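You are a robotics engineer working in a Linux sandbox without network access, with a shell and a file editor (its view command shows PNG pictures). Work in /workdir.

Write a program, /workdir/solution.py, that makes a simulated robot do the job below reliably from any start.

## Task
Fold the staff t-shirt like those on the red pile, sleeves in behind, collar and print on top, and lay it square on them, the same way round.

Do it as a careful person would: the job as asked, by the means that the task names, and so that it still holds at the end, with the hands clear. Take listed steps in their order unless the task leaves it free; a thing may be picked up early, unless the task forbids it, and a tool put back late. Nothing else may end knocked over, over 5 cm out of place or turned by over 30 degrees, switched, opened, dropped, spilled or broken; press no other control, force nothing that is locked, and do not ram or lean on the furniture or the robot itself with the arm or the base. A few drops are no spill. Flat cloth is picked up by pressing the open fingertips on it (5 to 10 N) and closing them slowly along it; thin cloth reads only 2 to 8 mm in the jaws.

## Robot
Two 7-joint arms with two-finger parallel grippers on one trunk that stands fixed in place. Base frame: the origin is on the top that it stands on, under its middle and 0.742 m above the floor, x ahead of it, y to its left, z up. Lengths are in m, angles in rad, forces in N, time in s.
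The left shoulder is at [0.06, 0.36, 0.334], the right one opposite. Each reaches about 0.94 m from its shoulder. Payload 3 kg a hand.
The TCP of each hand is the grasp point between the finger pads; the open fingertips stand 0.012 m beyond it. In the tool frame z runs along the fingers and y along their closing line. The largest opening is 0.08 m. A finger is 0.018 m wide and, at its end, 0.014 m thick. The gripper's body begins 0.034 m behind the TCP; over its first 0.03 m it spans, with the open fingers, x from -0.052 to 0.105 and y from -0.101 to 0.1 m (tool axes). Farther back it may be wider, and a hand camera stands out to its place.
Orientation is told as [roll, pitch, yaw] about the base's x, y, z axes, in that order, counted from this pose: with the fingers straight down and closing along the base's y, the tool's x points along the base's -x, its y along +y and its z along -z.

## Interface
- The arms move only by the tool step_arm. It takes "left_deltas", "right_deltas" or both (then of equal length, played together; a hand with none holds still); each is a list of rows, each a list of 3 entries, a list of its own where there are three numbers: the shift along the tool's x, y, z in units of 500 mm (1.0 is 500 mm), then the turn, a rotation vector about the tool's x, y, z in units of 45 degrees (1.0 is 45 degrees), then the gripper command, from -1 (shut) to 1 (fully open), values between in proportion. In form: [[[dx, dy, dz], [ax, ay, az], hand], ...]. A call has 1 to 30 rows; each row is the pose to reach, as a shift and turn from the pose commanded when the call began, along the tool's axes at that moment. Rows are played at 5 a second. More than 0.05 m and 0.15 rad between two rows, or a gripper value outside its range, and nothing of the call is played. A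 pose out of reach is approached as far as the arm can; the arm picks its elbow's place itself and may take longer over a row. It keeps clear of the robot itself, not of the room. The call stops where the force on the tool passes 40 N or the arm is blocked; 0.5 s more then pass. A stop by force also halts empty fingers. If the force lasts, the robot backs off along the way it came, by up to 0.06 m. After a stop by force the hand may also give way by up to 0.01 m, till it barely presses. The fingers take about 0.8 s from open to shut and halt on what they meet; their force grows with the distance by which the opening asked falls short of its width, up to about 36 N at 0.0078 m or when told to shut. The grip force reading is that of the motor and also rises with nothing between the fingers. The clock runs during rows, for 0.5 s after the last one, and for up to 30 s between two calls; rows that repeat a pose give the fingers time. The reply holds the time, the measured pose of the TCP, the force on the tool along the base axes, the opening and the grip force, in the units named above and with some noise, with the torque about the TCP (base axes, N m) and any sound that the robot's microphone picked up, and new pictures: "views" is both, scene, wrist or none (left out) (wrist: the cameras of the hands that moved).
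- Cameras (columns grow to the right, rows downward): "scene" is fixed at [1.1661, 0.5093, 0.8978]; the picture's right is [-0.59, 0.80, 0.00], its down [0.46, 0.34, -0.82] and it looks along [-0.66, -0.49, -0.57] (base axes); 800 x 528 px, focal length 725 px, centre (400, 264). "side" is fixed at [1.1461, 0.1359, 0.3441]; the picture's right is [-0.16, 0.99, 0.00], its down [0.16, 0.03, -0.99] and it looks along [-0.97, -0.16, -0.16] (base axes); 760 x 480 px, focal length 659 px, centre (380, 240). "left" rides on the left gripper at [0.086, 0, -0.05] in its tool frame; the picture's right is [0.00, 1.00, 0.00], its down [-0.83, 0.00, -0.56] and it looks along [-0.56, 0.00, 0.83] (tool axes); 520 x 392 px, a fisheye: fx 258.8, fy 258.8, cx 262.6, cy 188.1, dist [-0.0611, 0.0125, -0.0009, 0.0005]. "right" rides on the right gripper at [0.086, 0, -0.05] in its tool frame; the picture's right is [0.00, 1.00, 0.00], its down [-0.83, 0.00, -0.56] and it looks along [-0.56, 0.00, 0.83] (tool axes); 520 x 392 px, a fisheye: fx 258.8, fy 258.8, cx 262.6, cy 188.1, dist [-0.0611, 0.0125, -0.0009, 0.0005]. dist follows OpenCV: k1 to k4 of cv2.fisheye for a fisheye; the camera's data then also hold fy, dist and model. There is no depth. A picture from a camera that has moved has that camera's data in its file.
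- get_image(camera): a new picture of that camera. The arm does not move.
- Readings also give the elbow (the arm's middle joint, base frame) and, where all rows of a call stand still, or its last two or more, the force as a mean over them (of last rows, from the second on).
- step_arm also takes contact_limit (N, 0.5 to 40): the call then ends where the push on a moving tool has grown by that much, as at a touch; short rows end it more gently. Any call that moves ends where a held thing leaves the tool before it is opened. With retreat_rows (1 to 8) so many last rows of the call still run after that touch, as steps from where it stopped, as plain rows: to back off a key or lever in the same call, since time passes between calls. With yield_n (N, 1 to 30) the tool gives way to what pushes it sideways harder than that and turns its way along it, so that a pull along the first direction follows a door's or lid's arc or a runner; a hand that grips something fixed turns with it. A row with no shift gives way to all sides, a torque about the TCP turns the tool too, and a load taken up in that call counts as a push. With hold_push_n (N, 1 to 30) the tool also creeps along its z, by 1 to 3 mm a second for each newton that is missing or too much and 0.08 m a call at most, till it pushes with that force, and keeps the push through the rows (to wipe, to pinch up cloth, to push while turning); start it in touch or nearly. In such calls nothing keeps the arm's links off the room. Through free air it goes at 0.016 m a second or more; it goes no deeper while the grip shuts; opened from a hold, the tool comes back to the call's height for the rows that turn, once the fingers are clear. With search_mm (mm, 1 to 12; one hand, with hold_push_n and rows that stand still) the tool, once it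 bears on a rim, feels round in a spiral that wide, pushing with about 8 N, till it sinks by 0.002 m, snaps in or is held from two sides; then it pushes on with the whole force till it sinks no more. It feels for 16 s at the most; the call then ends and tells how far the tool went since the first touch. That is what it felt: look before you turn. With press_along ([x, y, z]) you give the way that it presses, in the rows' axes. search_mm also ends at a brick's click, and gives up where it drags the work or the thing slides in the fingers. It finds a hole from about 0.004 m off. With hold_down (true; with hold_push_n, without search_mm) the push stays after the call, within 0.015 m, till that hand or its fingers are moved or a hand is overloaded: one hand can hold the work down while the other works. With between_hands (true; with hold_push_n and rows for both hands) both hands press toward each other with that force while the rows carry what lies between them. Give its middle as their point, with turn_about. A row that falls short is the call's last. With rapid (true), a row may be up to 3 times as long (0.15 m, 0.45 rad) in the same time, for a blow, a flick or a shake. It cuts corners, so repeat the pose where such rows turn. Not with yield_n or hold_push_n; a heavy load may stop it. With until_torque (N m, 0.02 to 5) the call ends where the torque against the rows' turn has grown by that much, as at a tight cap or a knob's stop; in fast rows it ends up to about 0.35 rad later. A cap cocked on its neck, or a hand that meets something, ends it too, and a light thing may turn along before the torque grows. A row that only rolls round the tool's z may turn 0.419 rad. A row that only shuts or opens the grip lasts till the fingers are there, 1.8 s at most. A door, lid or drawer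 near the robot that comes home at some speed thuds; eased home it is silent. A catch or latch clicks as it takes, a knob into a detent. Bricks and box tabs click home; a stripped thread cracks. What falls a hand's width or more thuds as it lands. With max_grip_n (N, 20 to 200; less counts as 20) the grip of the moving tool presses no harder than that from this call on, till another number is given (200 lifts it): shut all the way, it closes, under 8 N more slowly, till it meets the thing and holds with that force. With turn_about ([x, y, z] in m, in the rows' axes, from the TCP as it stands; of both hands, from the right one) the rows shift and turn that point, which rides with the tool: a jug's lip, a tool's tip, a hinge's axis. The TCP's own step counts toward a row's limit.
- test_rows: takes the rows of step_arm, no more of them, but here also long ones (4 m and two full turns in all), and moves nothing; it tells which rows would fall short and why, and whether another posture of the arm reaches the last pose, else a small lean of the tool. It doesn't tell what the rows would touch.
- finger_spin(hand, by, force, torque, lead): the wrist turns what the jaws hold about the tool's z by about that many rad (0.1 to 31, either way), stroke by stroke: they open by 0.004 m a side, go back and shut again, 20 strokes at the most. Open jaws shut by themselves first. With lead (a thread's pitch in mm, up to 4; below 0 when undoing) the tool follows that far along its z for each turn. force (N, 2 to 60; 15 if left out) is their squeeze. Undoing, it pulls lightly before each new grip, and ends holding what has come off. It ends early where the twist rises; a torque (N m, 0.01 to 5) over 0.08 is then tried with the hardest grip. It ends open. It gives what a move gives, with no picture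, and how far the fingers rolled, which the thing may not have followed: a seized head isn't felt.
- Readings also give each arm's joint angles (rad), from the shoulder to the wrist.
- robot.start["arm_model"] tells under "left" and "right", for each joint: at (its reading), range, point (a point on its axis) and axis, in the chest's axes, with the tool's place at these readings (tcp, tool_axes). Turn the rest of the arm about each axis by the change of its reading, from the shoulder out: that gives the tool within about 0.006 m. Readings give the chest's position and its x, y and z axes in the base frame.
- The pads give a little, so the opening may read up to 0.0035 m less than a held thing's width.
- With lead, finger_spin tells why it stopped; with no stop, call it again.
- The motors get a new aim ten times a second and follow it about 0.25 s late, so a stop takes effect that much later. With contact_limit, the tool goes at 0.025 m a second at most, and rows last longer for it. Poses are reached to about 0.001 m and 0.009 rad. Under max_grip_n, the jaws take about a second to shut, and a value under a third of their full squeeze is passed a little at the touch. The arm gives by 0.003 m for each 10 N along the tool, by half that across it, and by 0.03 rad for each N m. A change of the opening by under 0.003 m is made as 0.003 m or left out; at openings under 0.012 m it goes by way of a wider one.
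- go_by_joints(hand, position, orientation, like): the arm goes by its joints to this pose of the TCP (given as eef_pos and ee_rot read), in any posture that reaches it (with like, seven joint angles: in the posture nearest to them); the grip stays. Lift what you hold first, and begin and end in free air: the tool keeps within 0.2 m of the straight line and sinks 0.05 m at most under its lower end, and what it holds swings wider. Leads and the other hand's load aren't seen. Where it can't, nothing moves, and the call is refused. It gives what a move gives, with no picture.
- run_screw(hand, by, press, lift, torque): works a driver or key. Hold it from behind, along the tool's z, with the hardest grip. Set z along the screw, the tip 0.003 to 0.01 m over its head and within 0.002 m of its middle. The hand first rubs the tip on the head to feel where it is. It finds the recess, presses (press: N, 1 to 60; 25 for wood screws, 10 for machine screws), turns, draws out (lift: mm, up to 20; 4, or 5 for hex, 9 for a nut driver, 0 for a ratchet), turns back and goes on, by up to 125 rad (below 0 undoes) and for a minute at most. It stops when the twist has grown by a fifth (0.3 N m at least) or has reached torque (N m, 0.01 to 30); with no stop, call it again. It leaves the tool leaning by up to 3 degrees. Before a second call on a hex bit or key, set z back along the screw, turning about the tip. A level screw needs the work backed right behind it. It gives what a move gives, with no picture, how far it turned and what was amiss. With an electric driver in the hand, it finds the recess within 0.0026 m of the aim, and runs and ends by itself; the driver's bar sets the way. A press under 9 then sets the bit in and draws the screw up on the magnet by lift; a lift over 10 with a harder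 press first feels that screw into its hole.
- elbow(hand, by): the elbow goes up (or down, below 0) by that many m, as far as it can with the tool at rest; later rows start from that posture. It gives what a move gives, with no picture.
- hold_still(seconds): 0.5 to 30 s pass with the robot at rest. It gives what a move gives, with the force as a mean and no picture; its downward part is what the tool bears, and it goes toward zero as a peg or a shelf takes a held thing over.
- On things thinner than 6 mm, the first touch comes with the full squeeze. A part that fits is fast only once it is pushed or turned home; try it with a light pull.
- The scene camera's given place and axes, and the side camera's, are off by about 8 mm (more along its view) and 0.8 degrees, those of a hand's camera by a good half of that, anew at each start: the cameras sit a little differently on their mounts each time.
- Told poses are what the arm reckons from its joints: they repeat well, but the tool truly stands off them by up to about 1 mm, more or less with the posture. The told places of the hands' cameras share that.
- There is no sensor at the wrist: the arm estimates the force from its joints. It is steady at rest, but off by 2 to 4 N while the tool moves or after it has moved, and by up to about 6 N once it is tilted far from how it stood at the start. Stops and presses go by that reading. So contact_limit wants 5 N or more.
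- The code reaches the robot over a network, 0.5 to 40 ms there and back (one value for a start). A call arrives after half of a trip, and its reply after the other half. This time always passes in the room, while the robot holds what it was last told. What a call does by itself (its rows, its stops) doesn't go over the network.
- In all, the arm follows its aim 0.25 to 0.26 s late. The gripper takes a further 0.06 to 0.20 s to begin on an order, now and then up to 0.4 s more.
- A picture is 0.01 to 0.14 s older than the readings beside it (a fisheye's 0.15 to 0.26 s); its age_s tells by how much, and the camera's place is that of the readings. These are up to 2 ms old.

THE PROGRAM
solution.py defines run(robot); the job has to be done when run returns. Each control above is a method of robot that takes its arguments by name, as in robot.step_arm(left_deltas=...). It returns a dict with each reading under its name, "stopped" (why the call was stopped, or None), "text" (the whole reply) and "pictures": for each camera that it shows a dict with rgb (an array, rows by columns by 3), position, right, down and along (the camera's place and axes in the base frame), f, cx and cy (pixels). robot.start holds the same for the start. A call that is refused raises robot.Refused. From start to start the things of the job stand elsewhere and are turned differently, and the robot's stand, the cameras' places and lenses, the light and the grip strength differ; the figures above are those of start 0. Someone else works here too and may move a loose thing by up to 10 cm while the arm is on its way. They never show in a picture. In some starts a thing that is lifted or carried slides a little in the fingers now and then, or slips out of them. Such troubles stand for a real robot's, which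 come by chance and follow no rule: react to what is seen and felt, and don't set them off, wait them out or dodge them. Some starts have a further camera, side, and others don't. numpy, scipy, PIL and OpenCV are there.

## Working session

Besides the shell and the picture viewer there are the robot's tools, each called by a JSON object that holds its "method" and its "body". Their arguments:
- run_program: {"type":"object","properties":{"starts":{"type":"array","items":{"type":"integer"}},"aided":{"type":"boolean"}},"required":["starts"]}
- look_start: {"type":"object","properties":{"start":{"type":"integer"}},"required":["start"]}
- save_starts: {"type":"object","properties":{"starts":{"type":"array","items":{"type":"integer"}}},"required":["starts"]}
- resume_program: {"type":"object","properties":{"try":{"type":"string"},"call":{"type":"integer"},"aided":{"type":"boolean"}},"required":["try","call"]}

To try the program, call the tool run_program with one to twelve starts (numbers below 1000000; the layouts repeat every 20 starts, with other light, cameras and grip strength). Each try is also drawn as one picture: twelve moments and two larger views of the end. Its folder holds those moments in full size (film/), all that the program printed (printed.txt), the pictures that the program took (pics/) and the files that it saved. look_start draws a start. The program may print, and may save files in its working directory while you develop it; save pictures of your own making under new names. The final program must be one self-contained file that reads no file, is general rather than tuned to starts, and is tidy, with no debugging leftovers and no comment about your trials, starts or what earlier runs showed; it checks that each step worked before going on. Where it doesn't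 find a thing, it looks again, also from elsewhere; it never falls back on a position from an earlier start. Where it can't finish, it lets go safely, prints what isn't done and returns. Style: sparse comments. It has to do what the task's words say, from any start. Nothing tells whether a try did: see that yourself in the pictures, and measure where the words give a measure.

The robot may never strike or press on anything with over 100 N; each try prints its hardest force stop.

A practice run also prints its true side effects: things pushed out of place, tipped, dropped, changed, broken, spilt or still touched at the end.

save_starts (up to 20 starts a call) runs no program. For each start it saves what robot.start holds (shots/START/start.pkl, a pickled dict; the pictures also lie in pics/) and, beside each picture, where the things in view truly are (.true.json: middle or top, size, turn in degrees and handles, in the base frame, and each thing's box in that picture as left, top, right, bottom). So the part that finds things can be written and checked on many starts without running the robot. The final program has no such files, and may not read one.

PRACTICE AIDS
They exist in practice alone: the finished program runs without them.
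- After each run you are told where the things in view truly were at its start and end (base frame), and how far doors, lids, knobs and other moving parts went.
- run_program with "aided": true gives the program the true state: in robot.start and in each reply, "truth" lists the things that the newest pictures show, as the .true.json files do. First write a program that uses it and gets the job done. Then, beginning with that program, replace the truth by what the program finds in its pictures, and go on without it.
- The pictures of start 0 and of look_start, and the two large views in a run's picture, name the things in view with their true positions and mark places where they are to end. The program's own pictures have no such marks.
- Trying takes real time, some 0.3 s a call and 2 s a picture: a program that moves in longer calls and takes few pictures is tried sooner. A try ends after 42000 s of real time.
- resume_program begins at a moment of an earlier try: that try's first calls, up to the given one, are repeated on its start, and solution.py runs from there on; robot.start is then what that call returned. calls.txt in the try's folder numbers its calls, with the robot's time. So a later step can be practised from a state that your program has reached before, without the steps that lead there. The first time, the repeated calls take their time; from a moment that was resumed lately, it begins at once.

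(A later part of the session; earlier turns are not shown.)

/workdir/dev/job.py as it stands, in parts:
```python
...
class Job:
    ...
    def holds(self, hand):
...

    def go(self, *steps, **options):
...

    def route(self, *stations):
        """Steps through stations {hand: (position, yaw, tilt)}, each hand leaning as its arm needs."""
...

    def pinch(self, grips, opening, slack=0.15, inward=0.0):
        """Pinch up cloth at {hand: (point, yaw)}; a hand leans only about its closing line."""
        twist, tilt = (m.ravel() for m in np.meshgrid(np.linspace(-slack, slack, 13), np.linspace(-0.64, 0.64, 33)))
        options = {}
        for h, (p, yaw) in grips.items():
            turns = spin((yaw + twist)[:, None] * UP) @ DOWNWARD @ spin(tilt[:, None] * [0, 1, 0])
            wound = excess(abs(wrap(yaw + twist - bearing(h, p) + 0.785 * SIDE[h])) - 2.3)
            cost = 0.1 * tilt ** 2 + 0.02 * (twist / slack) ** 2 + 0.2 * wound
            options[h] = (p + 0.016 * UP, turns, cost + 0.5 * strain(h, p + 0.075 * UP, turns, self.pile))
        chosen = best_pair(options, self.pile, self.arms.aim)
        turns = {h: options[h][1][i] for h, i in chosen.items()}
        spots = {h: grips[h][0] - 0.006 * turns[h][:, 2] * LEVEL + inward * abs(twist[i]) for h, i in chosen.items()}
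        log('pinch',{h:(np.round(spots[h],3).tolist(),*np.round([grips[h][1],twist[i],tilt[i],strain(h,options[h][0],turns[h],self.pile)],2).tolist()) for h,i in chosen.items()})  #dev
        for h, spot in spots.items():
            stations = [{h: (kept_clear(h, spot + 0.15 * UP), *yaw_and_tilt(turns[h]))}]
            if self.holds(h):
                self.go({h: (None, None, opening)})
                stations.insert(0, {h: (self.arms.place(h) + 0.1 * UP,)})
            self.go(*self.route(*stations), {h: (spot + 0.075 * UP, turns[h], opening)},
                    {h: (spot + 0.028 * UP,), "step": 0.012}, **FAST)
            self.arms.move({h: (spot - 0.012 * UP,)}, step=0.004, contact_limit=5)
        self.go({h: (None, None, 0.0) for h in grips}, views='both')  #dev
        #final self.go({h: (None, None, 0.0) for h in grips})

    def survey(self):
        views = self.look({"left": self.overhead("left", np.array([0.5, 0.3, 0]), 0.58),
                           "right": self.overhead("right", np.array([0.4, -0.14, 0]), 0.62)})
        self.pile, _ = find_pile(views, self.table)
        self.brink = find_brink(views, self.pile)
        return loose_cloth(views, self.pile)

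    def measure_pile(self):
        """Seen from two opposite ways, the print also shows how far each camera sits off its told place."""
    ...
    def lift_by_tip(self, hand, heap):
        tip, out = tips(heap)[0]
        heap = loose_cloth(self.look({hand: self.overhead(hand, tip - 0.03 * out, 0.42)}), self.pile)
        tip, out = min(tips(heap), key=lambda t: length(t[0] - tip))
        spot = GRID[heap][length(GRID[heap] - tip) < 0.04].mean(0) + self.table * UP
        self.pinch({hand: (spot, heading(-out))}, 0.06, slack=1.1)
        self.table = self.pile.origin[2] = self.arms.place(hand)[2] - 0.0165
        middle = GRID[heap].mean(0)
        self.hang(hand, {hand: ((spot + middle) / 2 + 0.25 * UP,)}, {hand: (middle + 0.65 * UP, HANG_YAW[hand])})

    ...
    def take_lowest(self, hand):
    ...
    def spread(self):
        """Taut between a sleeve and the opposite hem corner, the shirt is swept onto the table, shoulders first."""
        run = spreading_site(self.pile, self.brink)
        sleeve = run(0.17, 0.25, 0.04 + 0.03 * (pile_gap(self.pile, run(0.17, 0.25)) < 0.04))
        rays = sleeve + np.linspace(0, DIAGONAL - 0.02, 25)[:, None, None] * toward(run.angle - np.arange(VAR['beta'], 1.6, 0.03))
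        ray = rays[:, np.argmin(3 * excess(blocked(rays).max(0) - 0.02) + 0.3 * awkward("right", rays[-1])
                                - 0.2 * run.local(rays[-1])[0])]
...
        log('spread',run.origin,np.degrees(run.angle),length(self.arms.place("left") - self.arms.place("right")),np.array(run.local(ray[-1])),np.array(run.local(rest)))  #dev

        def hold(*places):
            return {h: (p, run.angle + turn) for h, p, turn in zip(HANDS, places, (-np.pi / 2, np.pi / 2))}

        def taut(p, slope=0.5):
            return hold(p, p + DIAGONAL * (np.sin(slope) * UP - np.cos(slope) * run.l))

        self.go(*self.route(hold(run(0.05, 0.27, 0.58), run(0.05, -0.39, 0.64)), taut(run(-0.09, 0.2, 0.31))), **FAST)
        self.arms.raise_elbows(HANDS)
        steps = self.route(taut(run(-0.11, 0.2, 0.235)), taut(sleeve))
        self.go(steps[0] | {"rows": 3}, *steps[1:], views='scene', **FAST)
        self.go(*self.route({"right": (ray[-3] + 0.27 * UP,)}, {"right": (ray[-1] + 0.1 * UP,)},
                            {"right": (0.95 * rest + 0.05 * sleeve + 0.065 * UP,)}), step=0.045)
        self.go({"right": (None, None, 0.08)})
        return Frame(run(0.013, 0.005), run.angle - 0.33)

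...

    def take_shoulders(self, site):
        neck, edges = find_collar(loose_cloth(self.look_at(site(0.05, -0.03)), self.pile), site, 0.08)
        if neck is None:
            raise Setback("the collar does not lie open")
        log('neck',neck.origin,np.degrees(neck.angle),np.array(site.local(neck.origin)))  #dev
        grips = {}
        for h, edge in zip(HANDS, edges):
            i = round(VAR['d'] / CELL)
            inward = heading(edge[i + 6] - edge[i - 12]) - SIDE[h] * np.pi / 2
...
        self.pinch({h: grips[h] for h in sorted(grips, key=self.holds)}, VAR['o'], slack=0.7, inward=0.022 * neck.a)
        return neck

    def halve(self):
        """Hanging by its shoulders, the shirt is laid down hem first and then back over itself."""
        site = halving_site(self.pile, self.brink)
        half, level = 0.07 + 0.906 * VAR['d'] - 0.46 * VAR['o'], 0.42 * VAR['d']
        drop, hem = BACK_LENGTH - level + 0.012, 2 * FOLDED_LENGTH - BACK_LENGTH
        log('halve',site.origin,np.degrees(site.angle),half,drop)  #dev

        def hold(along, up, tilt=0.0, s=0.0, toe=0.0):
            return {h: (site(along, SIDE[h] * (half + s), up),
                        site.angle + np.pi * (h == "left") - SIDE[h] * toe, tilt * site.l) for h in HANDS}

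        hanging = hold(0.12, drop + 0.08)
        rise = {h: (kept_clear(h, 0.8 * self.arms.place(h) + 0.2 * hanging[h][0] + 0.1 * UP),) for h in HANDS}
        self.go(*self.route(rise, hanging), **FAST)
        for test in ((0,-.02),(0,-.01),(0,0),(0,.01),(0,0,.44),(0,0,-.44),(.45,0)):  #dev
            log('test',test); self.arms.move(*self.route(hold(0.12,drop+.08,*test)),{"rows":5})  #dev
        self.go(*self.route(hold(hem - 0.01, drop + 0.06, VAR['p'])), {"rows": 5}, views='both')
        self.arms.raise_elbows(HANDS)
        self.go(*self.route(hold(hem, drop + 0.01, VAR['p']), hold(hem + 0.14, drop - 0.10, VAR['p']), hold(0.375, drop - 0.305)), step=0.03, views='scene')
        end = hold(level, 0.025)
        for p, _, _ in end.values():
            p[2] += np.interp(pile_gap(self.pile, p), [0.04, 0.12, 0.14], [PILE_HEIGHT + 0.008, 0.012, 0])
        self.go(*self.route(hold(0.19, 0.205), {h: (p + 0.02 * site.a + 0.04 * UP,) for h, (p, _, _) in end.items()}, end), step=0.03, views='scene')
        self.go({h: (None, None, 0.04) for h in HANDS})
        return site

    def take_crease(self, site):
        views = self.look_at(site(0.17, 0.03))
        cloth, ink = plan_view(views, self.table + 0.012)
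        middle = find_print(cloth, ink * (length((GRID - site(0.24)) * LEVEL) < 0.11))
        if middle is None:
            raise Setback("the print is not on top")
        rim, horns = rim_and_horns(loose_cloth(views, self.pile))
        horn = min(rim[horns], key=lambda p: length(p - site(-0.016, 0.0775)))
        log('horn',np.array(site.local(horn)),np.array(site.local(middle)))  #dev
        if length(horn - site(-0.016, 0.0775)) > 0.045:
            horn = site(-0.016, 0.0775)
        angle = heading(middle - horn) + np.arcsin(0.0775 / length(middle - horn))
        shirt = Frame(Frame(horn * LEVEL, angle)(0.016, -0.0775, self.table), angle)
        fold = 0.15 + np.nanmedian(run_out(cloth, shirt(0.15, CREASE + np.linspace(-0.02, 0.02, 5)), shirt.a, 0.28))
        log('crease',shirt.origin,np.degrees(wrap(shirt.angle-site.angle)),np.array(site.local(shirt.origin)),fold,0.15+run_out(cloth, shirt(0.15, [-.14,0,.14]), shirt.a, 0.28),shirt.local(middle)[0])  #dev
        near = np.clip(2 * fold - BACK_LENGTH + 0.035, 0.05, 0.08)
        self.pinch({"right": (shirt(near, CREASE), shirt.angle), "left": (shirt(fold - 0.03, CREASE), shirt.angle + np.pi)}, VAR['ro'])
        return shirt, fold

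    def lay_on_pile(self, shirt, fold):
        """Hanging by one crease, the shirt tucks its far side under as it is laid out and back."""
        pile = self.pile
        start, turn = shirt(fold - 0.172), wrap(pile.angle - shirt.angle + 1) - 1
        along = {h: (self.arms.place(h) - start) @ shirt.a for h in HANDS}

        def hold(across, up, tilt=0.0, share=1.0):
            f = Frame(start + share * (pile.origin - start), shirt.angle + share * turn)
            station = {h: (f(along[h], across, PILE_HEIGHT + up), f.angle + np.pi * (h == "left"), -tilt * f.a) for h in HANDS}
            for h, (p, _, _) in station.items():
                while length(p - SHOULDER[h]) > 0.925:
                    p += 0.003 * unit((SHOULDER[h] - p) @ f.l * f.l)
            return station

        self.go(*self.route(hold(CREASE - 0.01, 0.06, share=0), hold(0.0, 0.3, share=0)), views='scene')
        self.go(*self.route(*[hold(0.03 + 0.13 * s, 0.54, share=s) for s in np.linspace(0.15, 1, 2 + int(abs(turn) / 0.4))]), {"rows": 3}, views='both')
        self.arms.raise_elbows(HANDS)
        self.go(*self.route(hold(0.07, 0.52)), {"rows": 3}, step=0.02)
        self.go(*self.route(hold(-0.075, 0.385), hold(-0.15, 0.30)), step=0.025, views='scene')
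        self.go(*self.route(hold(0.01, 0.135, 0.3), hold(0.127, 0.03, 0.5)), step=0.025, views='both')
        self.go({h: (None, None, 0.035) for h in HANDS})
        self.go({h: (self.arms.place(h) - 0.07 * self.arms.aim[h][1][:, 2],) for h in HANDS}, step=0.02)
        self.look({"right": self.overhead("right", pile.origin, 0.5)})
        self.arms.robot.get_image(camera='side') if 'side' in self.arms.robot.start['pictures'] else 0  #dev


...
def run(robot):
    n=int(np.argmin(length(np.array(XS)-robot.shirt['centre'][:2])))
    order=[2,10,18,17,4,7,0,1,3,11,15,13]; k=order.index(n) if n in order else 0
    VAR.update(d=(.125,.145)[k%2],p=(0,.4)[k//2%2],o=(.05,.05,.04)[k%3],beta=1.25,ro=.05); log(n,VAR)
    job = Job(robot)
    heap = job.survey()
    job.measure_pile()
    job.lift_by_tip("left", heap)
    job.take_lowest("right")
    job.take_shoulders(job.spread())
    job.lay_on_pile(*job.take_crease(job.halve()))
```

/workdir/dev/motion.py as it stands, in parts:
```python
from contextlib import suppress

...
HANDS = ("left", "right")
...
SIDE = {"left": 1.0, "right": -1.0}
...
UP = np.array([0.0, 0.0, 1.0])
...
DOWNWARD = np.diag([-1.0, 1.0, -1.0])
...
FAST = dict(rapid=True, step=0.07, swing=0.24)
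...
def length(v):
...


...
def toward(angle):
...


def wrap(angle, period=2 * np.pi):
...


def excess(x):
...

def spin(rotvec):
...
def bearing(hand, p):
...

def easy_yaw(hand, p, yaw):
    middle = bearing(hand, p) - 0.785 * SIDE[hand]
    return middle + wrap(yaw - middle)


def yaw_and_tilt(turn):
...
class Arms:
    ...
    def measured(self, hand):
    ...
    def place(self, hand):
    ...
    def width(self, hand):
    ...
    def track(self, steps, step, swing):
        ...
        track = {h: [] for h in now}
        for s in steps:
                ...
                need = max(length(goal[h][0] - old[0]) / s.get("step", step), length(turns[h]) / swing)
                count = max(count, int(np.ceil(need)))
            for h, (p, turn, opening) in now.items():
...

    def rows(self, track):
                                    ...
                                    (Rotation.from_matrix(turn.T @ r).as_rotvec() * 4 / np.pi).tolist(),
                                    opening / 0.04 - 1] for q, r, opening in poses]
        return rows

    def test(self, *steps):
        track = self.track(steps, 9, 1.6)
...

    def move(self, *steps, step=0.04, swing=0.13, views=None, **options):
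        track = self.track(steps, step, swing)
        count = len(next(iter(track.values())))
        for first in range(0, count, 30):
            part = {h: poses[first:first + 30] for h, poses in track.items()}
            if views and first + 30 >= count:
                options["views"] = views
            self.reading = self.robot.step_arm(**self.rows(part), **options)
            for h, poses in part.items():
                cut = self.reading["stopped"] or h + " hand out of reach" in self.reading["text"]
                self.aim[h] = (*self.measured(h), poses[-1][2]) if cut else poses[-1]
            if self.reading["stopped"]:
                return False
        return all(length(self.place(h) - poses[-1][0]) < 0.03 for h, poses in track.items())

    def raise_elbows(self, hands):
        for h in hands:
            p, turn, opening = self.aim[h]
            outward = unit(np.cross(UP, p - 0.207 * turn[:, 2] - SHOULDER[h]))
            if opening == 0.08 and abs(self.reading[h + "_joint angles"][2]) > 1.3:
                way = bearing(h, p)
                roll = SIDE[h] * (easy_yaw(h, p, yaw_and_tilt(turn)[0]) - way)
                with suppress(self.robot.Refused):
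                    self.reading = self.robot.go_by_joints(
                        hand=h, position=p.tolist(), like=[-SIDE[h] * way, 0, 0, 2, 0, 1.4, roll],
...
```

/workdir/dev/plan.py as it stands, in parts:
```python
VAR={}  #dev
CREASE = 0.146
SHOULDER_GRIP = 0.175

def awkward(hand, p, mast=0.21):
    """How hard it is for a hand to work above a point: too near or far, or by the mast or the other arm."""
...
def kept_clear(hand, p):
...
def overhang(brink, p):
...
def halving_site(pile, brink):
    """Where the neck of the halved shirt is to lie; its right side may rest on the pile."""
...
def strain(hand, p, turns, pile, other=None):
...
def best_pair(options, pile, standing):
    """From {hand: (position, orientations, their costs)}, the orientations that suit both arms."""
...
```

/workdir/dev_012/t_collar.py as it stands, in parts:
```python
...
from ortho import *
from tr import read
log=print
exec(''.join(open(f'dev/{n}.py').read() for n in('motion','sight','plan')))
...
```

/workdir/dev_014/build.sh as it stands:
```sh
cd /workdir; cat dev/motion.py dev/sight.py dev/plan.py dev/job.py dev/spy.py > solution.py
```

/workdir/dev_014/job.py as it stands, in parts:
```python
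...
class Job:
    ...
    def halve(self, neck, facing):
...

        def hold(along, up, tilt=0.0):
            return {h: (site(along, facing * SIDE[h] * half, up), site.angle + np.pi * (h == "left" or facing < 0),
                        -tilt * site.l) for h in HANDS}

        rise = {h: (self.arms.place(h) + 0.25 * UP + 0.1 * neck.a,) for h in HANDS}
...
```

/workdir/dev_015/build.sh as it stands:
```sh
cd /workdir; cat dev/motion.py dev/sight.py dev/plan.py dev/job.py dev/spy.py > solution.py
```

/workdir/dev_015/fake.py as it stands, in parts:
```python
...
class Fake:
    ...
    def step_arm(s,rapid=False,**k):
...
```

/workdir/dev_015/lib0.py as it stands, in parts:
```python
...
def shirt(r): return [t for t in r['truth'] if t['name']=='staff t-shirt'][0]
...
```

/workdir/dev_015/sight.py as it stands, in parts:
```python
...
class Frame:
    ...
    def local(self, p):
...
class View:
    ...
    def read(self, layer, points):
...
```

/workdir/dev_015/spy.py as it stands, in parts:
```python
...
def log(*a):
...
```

```bash
cd /workdir && python3 - <<'E'
def sub(s,a,b):
    assert a in s,a
    return s.replace(a,b)
m=open('dev/motion.py').read()
m=sub(m,'from contextlib import suppress','import re\nfrom contextlib import suppress')
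i,j=m.index('    def test('),m.index('    def raise_elbows(')
m=m[:i]+'''    def move(self, *steps, step=0.04, swing=0.13, views=None, **options):
        """True if the hands arrive; rows that fall a little short on the way are passed over."""
        misses = 0
        while steps:
            track = self.track(steps, step, swing)
            steps = [dict(zip(track, poses)) for poses in zip(*track.values())]
            shown = {"views": views} if views and len(steps) <= 30 else {}
            self.reading = self.robot.step_arm(**self.rows(track), **options, **shown)
            short = re.search(r"out of reach\\D*(\\d+)", self.reading["text"])
            played = min(int(short[1]) if short else 30, len(steps))
            reached, steps = steps[played - 1], steps[played:]
            for h, pose in reached.items():
                moved = short or self.reading["stopped"] or "hold_push_n" in options
                self.aim[h] = (*self.measured(h), pose[2]) if moved else pose
            misses += bool(short)
            if self.reading["stopped"] or misses > 6:
                return False
            if short and any(length(self.place(h) - p) > (0.08 if steps else 0.03) for h, (p, _, _) in reached.items()):
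                return False
            if short and steps and misses == 1:
                self.raise_elbows(HANDS)
        return True

'''+m[j:]
m=sub(m,'for q, r, opening in poses]','for q, r, opening in poses[:30]]')
m=sub(m,'count = max(count, int(np.ceil(need)))','count = max(count, int(np.ceil(need - 0.01)))')
m=sub(m,'''def easy_yaw(hand, p, yaw):
    middle = bearing(hand, p) - 0.785 * SIDE[hand]
    return middle + wrap(yaw - middle)
''','''def wound(hand, p, yaw):
    """How far the wrist is turned from the middle of its range."""
    return wrap(yaw - bearing(hand, p) + 0.785 * SIDE[hand])


def easy_yaw(hand, p, yaw):
    return bearing(hand, p) - 0.785 * SIDE[hand] + wound(hand, p, yaw)
''')
open('dev/motion.py','w').write(m)

s=open('dev/job.py').read()
i,j=s.index('    def pinch('),s.index('    def survey(')
s=s[:i]+'''    def pinch(self, grips, opening, slack=0.15, inward=0.0):
        """Pinch up cloth at {hand: (point, yaw)}; a hand leans only about its closing line."""
        twist, tilt = (m.ravel() for m in np.meshgrid(np.linspace(-slack, slack, 13), np.linspace(-0.64, 0.64, 33)))
        options = {}
        for h, (p, yaw) in grips.items():
            turns = spin((yaw + twist)[:, None] * UP) @ DOWNWARD @ spin(tilt[:, None] * [0, 1, 0])
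            cost = 0.1 * tilt ** 2 + 0.02 * (twist / slack) ** 2 + 0.2 * excess(abs(wound(h, p, yaw + twist)) - 2.4)
            options[h] = (p + 0.016 * UP, turns, cost + 0.5 * strain(h, p + 0.075 * UP, turns, self.pile))
        chosen = best_pair(options, self.pile, self.arms.aim)
        log('pinch',{h:(np.round(grips[h][0],3).tolist(),*np.round([grips[h][1],twist[i],tilt[i],strain(h,options[h][0],options[h][1][i],self.pile)],2).tolist()) for h,i in chosen.items()})  #dev
        for h, i in chosen.items():
            turn, spot = options[h][1][i], grips[h][0] + inward * abs(twist[i]) + 0.01 * UP
            stations = [{h: (kept_clear(h, spot + 0.14 * UP), *yaw_and_tilt(turn))}]
            if self.holds(h):
                self.go({h: (None, None, opening)})
                stations.insert(0, {h: (self.arms.place(h) + 0.1 * UP,)})
            self.go(*self.route(*stations), {h: (spot - 0.03 * turn[:, 2] + 0.04 * UP, turn, opening)},
                    {h: (spot - 0.03 * turn[:, 2],), "step": 0.01}, **FAST)
        closing = [{h: (None, None, o) for h in grips} for o in np.linspace(opening, 0, VAR['n'] + 1)[1:]]
        self.arms.move({"rows": 11, **{h: () for h in grips}}, hold_push_n=VAR['push'])  #dev
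        self.arms.move({"rows": 1, **{h: () for h in grips}}, *closing, hold_push_n=VAR['push'], views='both')
        for h in grips:  #dev
            if self.arms.width(h)<.001:  #dev
                log('MISSED',h); p=self.arms.place(h); self.arms.move({h:(p+.015*UP,None,opening)},{"rows":5}); self.arms.move({h:(p-.015*UP,)},step=.004,contact_limit=5); self.arms.move({h:(None,None,0.)})  #dev

'''+s[j:]
s=sub(s,'''        rest = ray[16:][np.argmin(awkward("right", ray[16:]) + overhang(self.brink, ray[16:]) + 0.05 * run.local(ray[16:])[1])]
''','''        spots = rays[16:-1].reshape(-1, 3)
        along, across = run.local(spots)
        rest = spots[np.argmin(awkward("right", spots) + 2 * overhang(self.brink, spots + 0.04 * self.brink.a) + 0.05 * across - 0.3 * along)]
''')
s=sub(s,'0.95 * rest + 0.05 * sleeve + 0.065 * UP','rest + 0.05 * UP')
s=sub(s,'''    def take_shoulders(self, site):
''','''    def take_shoulders(self, site, next_site):
''')
s=sub(s,'''            grips[h] = (edge[i] + 0.018 * toward(inward) + self.table * UP, inward + np.pi * (h == "left"))
''','''            p = edge[i] + 0.018 * toward(inward) + self.table * UP
            poses = (p, inward), (next_site(0.06, SIDE[h] * SHOULDER_GRIP), next_site.angle)
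            flips[h] = min((0, np.pi), key=lambda flip: np.ptp([0, *(wound(h, q, yaw + flip) for q, yaw in poses)]))
            grips[h] = (p, inward + flips[h])
''')
s=sub(s,'        grips = {}\n','        grips, flips = {}, {}\n')
s=sub(s,'        return neck\n','        log("flips",flips)  #dev\n        return flips\n')
s=sub(s,'def halve(self):','def halve(self, site, flips):')
s=sub(s,'        site = halving_site(self.pile, self.brink)\n','')
s=sub(s,"0.46 * VAR['o'], 0.42","0.46 * VAR['o'] + VAR['s'], 0.42")
i,j=s.index('        def hold(along, up, tilt=0.0, s=0.0'),s.index('        hanging = hold(0.12')
s=s[:i]+'''        def hold(along, up, tilt=0.0):
            return {h: (site(along, SIDE[h] * half, up), site.angle + flips[h], tilt * site.l) for h in HANDS}

'''+s[j:]
i,j=s.index('        for test in (('),s.index("        self.go(*self.route(hold(hem - 0.01")
s=s[:i]+s[j:]
s=sub(s,'0.035, 0.05, 0.08)','0.04, 0.06, 0.08)')
s=sub(s,'''        self.pinch({"right": (shirt(near, CREASE), shirt.angle), "left": (shirt(fold - 0.03, CREASE), shirt.angle + np.pi)}, VAR['ro'])
''','''        for further in (0, 0.015, 0.03):
            self.pinch({"right": (shirt(near + further, CREASE), shirt.angle), "left": (shirt(fold - 0.03, CREASE), shirt.angle + np.pi)}, VAR['ro'])
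            pinched = dict(self.arms.aim)
            self.go({h: (p + 0.14 * UP - 0.07 * shirt.l,) for h, (p, _, _) in pinched.items()}, {"rows": 2}, views='both')
            t=self.arms.robot.shirt; log('lifted',t['own_corners'][1][2]-self.table)  #dev
            if t['own_corners'][1][2]-self.table>.025 or further==.03: break  #dev
            self.go({h: (p + 0.008 * UP + 0.01 * shirt.l,) for h, (p, _, _) in pinched.items()}, {h: (None, None, 0.05) for h in HANDS})
            self.go({h: (self.arms.place(h) + 0.08 * UP,) for h in HANDS})
''')
s=sub(s,'@ shirt.a for h in HANDS}',"@ shirt.a + SIDE[h] * VAR['cs'] for h in HANDS}")
s=sub(s,'hold(CREASE - 0.01, 0.06, share=0), hold(0.0, 0.3','hold(0.0, 0.3')
i=s.index('    VAR.update(')
s=s[:i]+'''    VAR.update(d=.145,s=(.009,.015)[k%2],p=(0,.3)[k//2%2],o=.05,push=(5,8,11)[k%3],n=(1,3)[k//3%2],cs=(0,.004)[(k+k//2)%2],beta=1.25,ro=.05); log(n,VAR)
    job = Job(robot)
    heap = job.survey()
    job.measure_pile()
    site = halving_site(job.pile, job.brink)
    job.lift_by_tip("left", heap)
    job.take_lowest("right")
    job.halve(site, job.take_shoulders(job.spread(), site))
    job.lay_on_pile(*job.take_crease(site))
'''
s=sub(s,'order=[2,10,18,17,4,7,0,1,3,11,15,13]','order=[2,5,12,17,4,16,8,9,3,19,15,13]')
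open('dev/job.py','w').write(s)
p=open('dev/plan.py').read()
p=sub(p,'SHOULDER_GRIP = 0.175','SHOULDER_GRIP = 0.19')
open('dev/plan.py','w').write(p)
E
sh dev/build.sh; for s in 2 5 12 17 4 16 8 9 3 19 15 13 18; do python3 dev/fake.py $s; grep -h '^flips\|^spread\|Error' /tmp/fk/log.txt; grep '^pinch' /tmp/fk/log.txt | sed -n 2p; done
```

```text
2 133 58 10.8
spread [0.29, -0.1, -0.0015] 10.0 0.7465 [0.3945, -0.4257] [0.329, -0.2286]
flips {'left': 3.141592653589793, 'right': 0}
pinch {'right': ([0.335, -0.301, -0.002], 0.31, 0.12, 0.12, 0.03), 'left': ([0.398, 0.096, -0.002], 2.52, 0.0, 0.0, 0.0)}
5 132 58 11.3
spread [0.31, -0.1, -0.0085] 15.0 0.7465 [0.3945, -0.4257] [0.3571, -0.3131]
flips {'left': 3.141592653589793, 'right': 0}
pinch {'right': ([0.373, -0.297, -0.008], 0.4, 0.0, 0.24, 0.04), 'left': ([0.4, 0.104, -0.008], 2.61, 0.0, 0.0, 0.0)}
12 133 58 11.4
spread [0.3, -0.08, -0.0065] 15.0 0.7465 [0.3945, -0.4257] [0.3197, -0.2005]
flips {'left': 3.141592653589793, 'right': 0}
pinch {'right': ([0.363, -0.277, -0.007], 0.4, 0.47, 0.32, 0.0), 'left': ([0.39, 0.124, -0.007], 2.61, 0.0, 0.0, 0.0)}
17 138 58 12.0
spread [0.28, -0.05, -0.0085] 15.0 0.7465 [0.3945, -0.4257] [0.3477, -0.2849]
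flips {'left': 3.141592653589793, 'right': 0}
pinch {'right': ([0.343, -0.247, -0.008], 0.4, 0.0, 0.28, 0.05), 'left': ([0.37, 0.154, -0.008], 2.61, 0.0, -0.04, 0.0)}
4 138 58 11.6
spread [0.28, -0.05, -0.0035] 15.0 0.7465 [0.3945, -0.4257] [0.323, -0.3233]
flips {'left': 3.141592653589793, 'right': 0}
pinch {'right': ([0.343, -0.247, -0.003], 0.4, 0.0, 0.28, 0.05), 'left': ([0.37, 0.154, -0.003], 2.61, 0.0, -0.08, 0.0)}
16 135 58 11.4
spread [0.29, -0.1, -0.0035] 10.0 0.7465 [0.3945, -0.4257] [0.3061, -0.2047]
flips {'left': 3.141592653589793, 'right': 0}
pinch {'right': ([0.335, -0.301, -0.003], 0.31, 0.47, 0.16, 0.03), 'left': ([0.398, 0.096, -0.003], 2.52, 0.0, 0.0, 0.0)}
8 139 59 11.5
spread [0.31, 0.32, -0.0095] -10.0 0.7465 [0.3945, -0.4257] [0.3261, -0.4142]
flips {'left': 0, 'right': 0}
pinch {'right': ([0.284, 0.115, -0.01], -0.04, 0.0, 0.0, 0.0), 'left': ([0.478, 0.467, -0.01], -0.97, 0.0, 0.0, 0.0)}
9 141 58 10.8
spread [0.34, 0.34, -0.0065] -15.0 0.7465 [0.3945, -0.4257] [0.3061, -0.4186]
flips {'left': 0, 'right': 3.141592653589793}
pinch {'right': ([0.296, 0.138, -0.007], 3.02, 0.0, 0.0, 0.0), 'left': ([0.52, 0.472, -0.007], -1.06, 0.0, 0.0, 0.0)}
3 135 58 10.1
spread [0.3, 0.29, -0.0065] -15.0 0.7465 [0.3945, -0.4257] [0.3852, -0.3975]
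flips {'left': 0, 'right': 0}
pinch {'right': ([0.256, 0.088, -0.007], -0.12, 0.0, 0.0, 0.0), 'left': ([0.48, 0.422, -0.007], -1.06, 0.0, 0.0, 0.0)}
19 143 58 10.2
spread [0.35, 0.34, -0.0015] -15.0 0.7465 [0.3945, -0.4257] [0.3656, -0.4037]
flips {'left': 0, 'right': 3.141592653589793}
pinch {'right': ([0.306, 0.138, -0.002], 3.02, 0.0, 0.0, 0.0), 'left': ([0.53, 0.472, -0.002], -1.06, 0.0, 0.0, 0.0)}
15 141 58 10.1
spread [0.3, 0.29, -0.0095] -15.0 0.7465 [0.3945, -0.4257] [0.3758, -0.3694]
flips {'left': 0, 'right': 3.141592653589793}
pinch {'right': ([0.256, 0.088, -0.01], 3.02, 0.0, 0.0, 0.0), 'left': ([0.48, 0.422, -0.01], -1.06, 0.0, 0.0, 0.0)}
13 143 58 10.7
spread [0.31, 0.33, -0.0105] -10.0 0.7465 [0.3945, -0.4257] [0.3261, -0.4142]
flips {'left': 0, 'right': 3.141592653589793}
pinch {'right': ([0.284, 0.125, -0.01], 3.11, -0.23, 0.08, 0.0), 'left': ([0.478, 0.477, -0.01], -0.97, 0.0, 0.0, 0.0)}
18 132 58 11.3
spread [0.31, -0.03, -0.0075] 5.0 0.7465 [0.3945, -0.4257] [0.3477, -0.2849]
flips {'left': 0, 'right': 0}
pinch {'right': ([0.338, -0.235, -0.008], 0.23, 0.12, 0.28, 0.05), 'left': ([0.434, 0.155, -0.008], -0.71, 0.0, 0.0, 0.0)}
```

```bash
cd /workdir && python3 - <<'E'
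s=open('dev/job.py').read()
s=s.replace('flips[h] = min((0, np.pi), key','flips[h] = min((0, np.pi * (h == "left")), key').replace('- 0.0165','- 0.015')
open('dev/job.py','w').write(s)
E
sh dev/build.sh; python3 dev/fake.py 9; grep -h '^flips\|Error' /tmp/fk/log.txt
```

```text
9 139 58 10.5
flips {'left': 0, 'right': 0}
```

{"method": "run_program", "body": {"starts": [2,5,12,17,4,16,8,9,3,19,15,13], "aided": true}}

```text
start 2: the program ran to its end; ended at 89 s after 32 calls; force stops 0; side effects: none; picture: runs/016_start2/film.png
truly, at the start (base frame, m): staff t-shirt middle [0.311, 0.008, 0.043], its own corners (two of the hem, then the upper outer ends) [[0.233, 0.062, 0.004], [0.331, 0.015, 0.001], [0.168, -0.036, 0.011], [0.297, 0.098, 0.0]], the middle of its top edge [0.374, -0.088, 0.004], 12% lying open; folded staff t-shirt middle [0.545, -0.277, 0.028], turned 153.0 degrees; folded staff t-shirt middle [0.542, -0.27, 0.009], turned 150.0 degrees
truly, at the end (base frame, m): staff t-shirt middle [0.484, -0.199, 0.031], its own corners (two of the hem, then the upper outer ends) [[0.657, -0.293, 0.077], [0.435, -0.37, 0.044], [0.414, 0.172, -0.019], [0.378, -0.483, 0.007]], the middle of its top edge [0.25, -0.138, 0.002], 54% lying open
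EXC

start 5: the program ran to its end; ended at 84 s after 29 calls; force stops 0; side effects: staff shirt is still touched; picture: runs/016_start5/film.png
truly, at the start (base frame, m): staff t-shirt middle [0.421, -0.047, 0.037], its own corners (two of the hem, then the upper outer ends) [[0.351, 0.016, -0.002], [0.443, -0.042, -0.006], [0.274, -0.074, 0.004], [0.418, 0.045, -0.006]], the middle of its top edge [0.472, -0.149, -0.002], 12% lying open; folded staff t-shirt middle [0.56, -0.357, 0.022], turned 132.0 degrees; folded staff t-shirt middle [0.56, -0.349, 0.003], turned 130.0 degrees
truly, at the end (base frame, m): staff t-shirt middle [0.233, 0.015, 0.296], its own corners (two of the hem, then the upper outer ends) [[0.314, 0.038, -0.005], [0.152, 0.001, 0.078], [0.242, 0.065, 0.527], [0.174, -0.078, 0.134]], the middle of its top edge [0.201, 0.025, 0.478], 9% lying open
EXC

start 12: the program ran to its end; ended at 28 s after 9 calls; force stops 1, the hardest at 51 N; side effects: none; picture: runs/016_start12/film.png
truly, at the start (base frame, m): staff t-shirt middle [0.333, 0.055, 0.038], its own corners (two of the hem, then the upper outer ends) [[0.25, 0.102, -0.001], [0.353, 0.065, -0.004], [0.195, -0.002, 0.006], [0.31, 0.144, -0.005]], the middle of its top edge [0.405, -0.034, -0.001], 12% lying open; folded staff t-shirt middle [0.595, -0.189, 0.024], turned 155.0 degrees; folded staff t-shirt middle [0.592, -0.182, 0.004], turned 152.0 degrees
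truly, at the end (base frame, m): staff t-shirt middle [0.333, 0.055, 0.038], its own corners (two of the hem, then the upper outer ends) [[0.25, 0.102, -0.001], [0.353, 0.065, -0.004], [0.194, -0.01, 0.004], [0.31, 0.144, -0.005]], the middle of its top edge [0.405, -0.034, -0.001], 12% lying open
EXC

start 17: the program ran to its end; ended at 105 s after 37 calls; force stops 0; side effects: none; picture: runs/016_start17/film.png
truly, at the start (base frame, m): staff t-shirt middle [0.3, -0.039, 0.036], its own corners (two of the hem, then the upper outer ends) [[0.377, -0.094, -0.003], [0.279, -0.046, -0.006], [0.443, 0.004, 0.004], [0.313, -0.129, -0.007]], the middle of its top edge [0.238, 0.057, -0.003], 12% lying open; folded staff t-shirt middle [0.515, -0.348, 0.021], turned 131.0 degrees; folded staff t-shirt middle [0.515, -0.34, 0.002], turned 129.0 degrees
truly, at the end (base frame, m): staff t-shirt middle [0.503, -0.123, 0.007], its own corners (two of the hem, then the upper outer ends) [[0.644, -0.265, 0.06], [0.465, -0.286, 0.034], [0.384, 0.186, -0.116], [0.332, -0.398, 0.036]], the middle of its top edge [0.268, -0.057, -0.006], 56% lying open
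EXC

start 4: the program ran to its end; ended at 153 s after 45 calls; force stops 0; side effects: none; picture: runs/016_start4/film.png
truly, at the start (base frame, m): staff t-shirt middle [0.311, -0.072, 0.041], its own corners (two of the hem, then the upper outer ends) [[0.378, -0.138, 0.002], [0.29, -0.076, -0.001], [0.459, -0.052, 0.009], [0.31, -0.163, -0.002]], the middle of its top edge [0.265, 0.033, 0.002], 12% lying open; folded staff t-shirt middle [0.505, -0.331, 0.027], turned 145.0 degrees; folded staff t-shirt middle [0.503, -0.323, 0.007], turned 142.0 degrees
truly, at the end (base frame, m): staff t-shirt middle [0.529, -0.3, 0.05], its own corners (two of the hem, then the upper outer ends) [[0.449, -0.325, 0.043], [0.354, -0.334, 0.042], [0.52, -0.368, 0.045], [0.457, -0.326, 0.037]], the middle of its top edge [0.423, -0.44, 0.038], 28% lying open; folded staff t-shirt middle [0.504, -0.331, 0.027], turned 145.0 degrees; folded staff t-shirt middle [0.503, -0.323, 0.007], turned 142.0 degrees

start 16: the program ran to its end; ended at 76 s after 26 calls; force stops 1, the hardest at 59 N; side effects: none; picture: runs/016_start16/film.png
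truly, at the start (base frame, m): staff t-shirt middle [0.303, 0.069, 0.041], its own corners (two of the hem, then the upper outer ends) [[0.219, 0.112, 0.002], [0.322, 0.079, -0.001], [0.167, 0.006, 0.009], [0.277, 0.157, -0.001]], the middle of its top edge [0.378, -0.017, 0.002], 12% lying open; folded staff t-shirt middle [0.558, -0.231, 0.027], turned 157.0 degrees; folded staff t-shirt middle [0.555, -0.224, 0.007], turned 154.0 degrees
truly, at the end (base frame, m): staff t-shirt middle [0.472, -0.188, 0.03], its own corners (two of the hem, then the upper outer ends) [[0.611, -0.264, 0.097], [0.383, -0.354, 0.009], [0.424, 0.188, 0.01], [0.344, -0.452, -0.001]], the middle of its top edge [0.266, -0.096, -0.001], 49% lying open
EXC

start 8: the program ran to its end; ended at 61 s after 20 calls; force stops 0; side effects: staff shirt on the floor; staff shirt is still touched; picture: runs/016_start8/film.png
truly, at the start (base frame, m): staff t-shirt middle [0.376, 0.064, 0.035], its own corners (two of the hem, then the upper outer ends) [[0.398, -0.028, -0.004], [0.356, 0.072, -0.007], [0.512, 0.002, 0.003], [0.327, -0.013, -0.008]], the middle of its top edge [0.393, 0.177, -0.004], 12% lying open; folded staff t-shirt middle [0.399, -0.299, 0.021], turned 89.0 degrees; folded staff t-shirt middle [0.404, -0.293, 0.001], turned 87.0 degrees
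truly, at the end (base frame, m): staff t-shirt middle [0.54, 0.559, -0.342], its own corners (two of the hem, then the upper outer ends) [[0.478, 0.588, -0.719], [0.546, 0.538, -0.49], [0.498, 0.576, 0.009], [0.554, 0.518, -0.605]], the middle of its top edge [0.594, 0.603, -0.249], 6% lying open
EXC

start 9: the program ran to its end; ended at 58 s after 20 calls; force stops 0; side effects: staff shirt is still touched; picture: runs/016_start9/film.png
truly, at the start (base frame, m): staff t-shirt middle [0.424, 0.104, 0.038], its own corners (two of the hem, then the upper outer ends) [[0.421, 0.198, -0.001], [0.442, 0.092, -0.004], [0.303, 0.192, 0.006], [0.488, 0.169, -0.004]], the middle of its top edge [0.384, -0.004, -0.001], 12% lying open; folded staff t-shirt middle [0.355, -0.214, 0.024], turned 81.0 degrees; folded staff t-shirt middle [0.361, -0.209, 0.004], turned 79.0 degrees
truly, at the end (base frame, m): staff t-shirt middle [0.637, 0.489, -0.289], its own corners (two of the hem, then the upper outer ends) [[0.674, 0.475, -0.662], [0.703, 0.475, -0.435], [0.584, 0.552, 0.027], [0.626, 0.418, -0.54]], the middle of its top edge [0.635, 0.364, -0.164], 6% lying open
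EXC

start 3: the program ran to its end; ended at 147 s after 49 calls; force stops 0; side effects: none; picture: runs/016_start3/film.png
truly, at the start (base frame, m): staff t-shirt middle [0.412, 0.079, 0.038], its own corners (two of the hem, then the upper outer ends) [[0.389, 0.171, -0.001], [0.433, 0.072, -0.004], [0.275, 0.138, 0.006], [0.46, 0.157, -0.004]], the middle of its top edge [0.398, -0.034, -0.001], 12% lying open; folded staff t-shirt middle [0.36, -0.266, 0.024], turned 89.0 degrees; folded staff t-shirt middle [0.365, -0.26, 0.004], turned 86.0 degrees
truly, at the end (base frame, m): staff t-shirt middle [0.402, -0.28, 0.048], its own corners (two of the hem, then the upper outer ends) [[0.319, -0.214, 0.035], [0.243, -0.145, 0.035], [0.339, -0.319, 0.051], [0.358, -0.246, 0.035]], the middle of its top edge [0.235, -0.26, 0.039], 28% lying open; folded staff t-shirt middle [0.36, -0.266, 0.024], turned 89.0 degrees; folded staff t-shirt middle [0.365, -0.26, 0.004], turned 86.0 degrees

start 19: the program ran to its end; ended at 171 s after 56 calls; force stops 0; side effects: none; picture: runs/016_start19/film.png
truly, at the start (base frame, m): staff t-shirt middle [0.495, 0.132, 0.043], its own corners (two of the hem, then the upper outer ends) [[0.491, 0.227, 0.004], [0.514, 0.121, 0.001], [0.373, 0.218, 0.011], [0.558, 0.199, 0.0]], the middle of its top edge [0.458, 0.024, 0.004], 12% lying open; folded staff t-shirt middle [0.357, -0.151, 0.028], turned 90.0 degrees; folded staff t-shirt middle [0.362, -0.145, 0.009], turned 88.0 degrees
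truly, at the end (base frame, m): staff t-shirt middle [0.438, -0.16, 0.053], its own corners (two of the hem, then the upper outer ends) [[0.556, -0.054, 0.031], [0.498, -0.229, 0.069], [0.337, -0.114, 0.048], [0.35, -0.125, 0.039]], the middle of its top edge [0.229, -0.156, 0.04], 31% lying open; folded staff t-shirt middle [0.357, -0.151, 0.029], turned 90.0 degrees; folded staff t-shirt middle [0.362, -0.145, 0.009], turned 88.0 degrees

start 15: the program ran to its end; ended at 165 s after 51 calls; force stops 0; side effects: none; picture: runs/016_start15/film.png
truly, at the start (base frame, m): staff t-shirt middle [0.374, 0.199, 0.035], its own corners (two of the hem, then the upper outer ends) [[0.345, 0.288, -0.004], [0.395, 0.192, -0.007], [0.233, 0.248, 0.003], [0.417, 0.28, -0.007]], the middle of its top edge [0.368, 0.085, -0.004], 12% lying open; folded staff t-shirt middle [0.329, -0.141, 0.021], turned 117.0 degrees; folded staff t-shirt middle [0.331, -0.133, 0.002], turned 115.0 degrees
truly, at the end (base frame, m): staff t-shirt middle [0.373, -0.126, 0.043], its own corners (two of the hem, then the upper outer ends) [[0.263, -0.13, 0.033], [0.184, -0.072, 0.032], [0.346, -0.154, 0.041], [0.314, -0.117, 0.032]], the middle of its top edge [0.222, -0.191, 0.036], 29% lying open; folded staff t-shirt middle [0.329, -0.141, 0.021], turned 117.0 degrees; folded staff t-shirt middle [0.331, -0.133, 0.002], turned 115.0 degrees

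start 13: the program ran to its end; ended at 62 s after 20 calls; force stops 0; side effects: staff shirt is still touched; picture: runs/016_start13/film.png
truly, at the start (base frame, m): staff t-shirt middle [0.396, 0.184, 0.034], its own corners (two of the hem, then the upper outer ends) [[0.374, 0.276, -0.005], [0.416, 0.176, -0.008], [0.259, 0.245, 0.002], [0.445, 0.261, -0.008]], the middle of its top edge [0.38, 0.071, -0.005], 12% lying open; folded staff t-shirt middle [0.359, -0.103, 0.02], turned 98.0 degrees; folded staff t-shirt middle [0.363, -0.097, 0.0], turned 95.0 degrees
truly, at the end (base frame, m): staff t-shirt middle [0.535, 0.524, -0.322], its own corners (two of the hem, then the upper outer ends) [[0.491, 0.553, -0.696], [0.514, 0.512, -0.468], [0.492, 0.582, 0.008], [0.547, 0.451, -0.581]], the middle of its top edge [0.619, 0.499, -0.216], 6% lying open; press base middle [0.302, 0.566, -0.222], turned 98.0 degrees; noodle press board middle [0.302, 0.566, -0.333], turned 98.0 degrees; cross bar middle [0.363, 0.322, -0.319], turned 98.0 degrees
EXC
```

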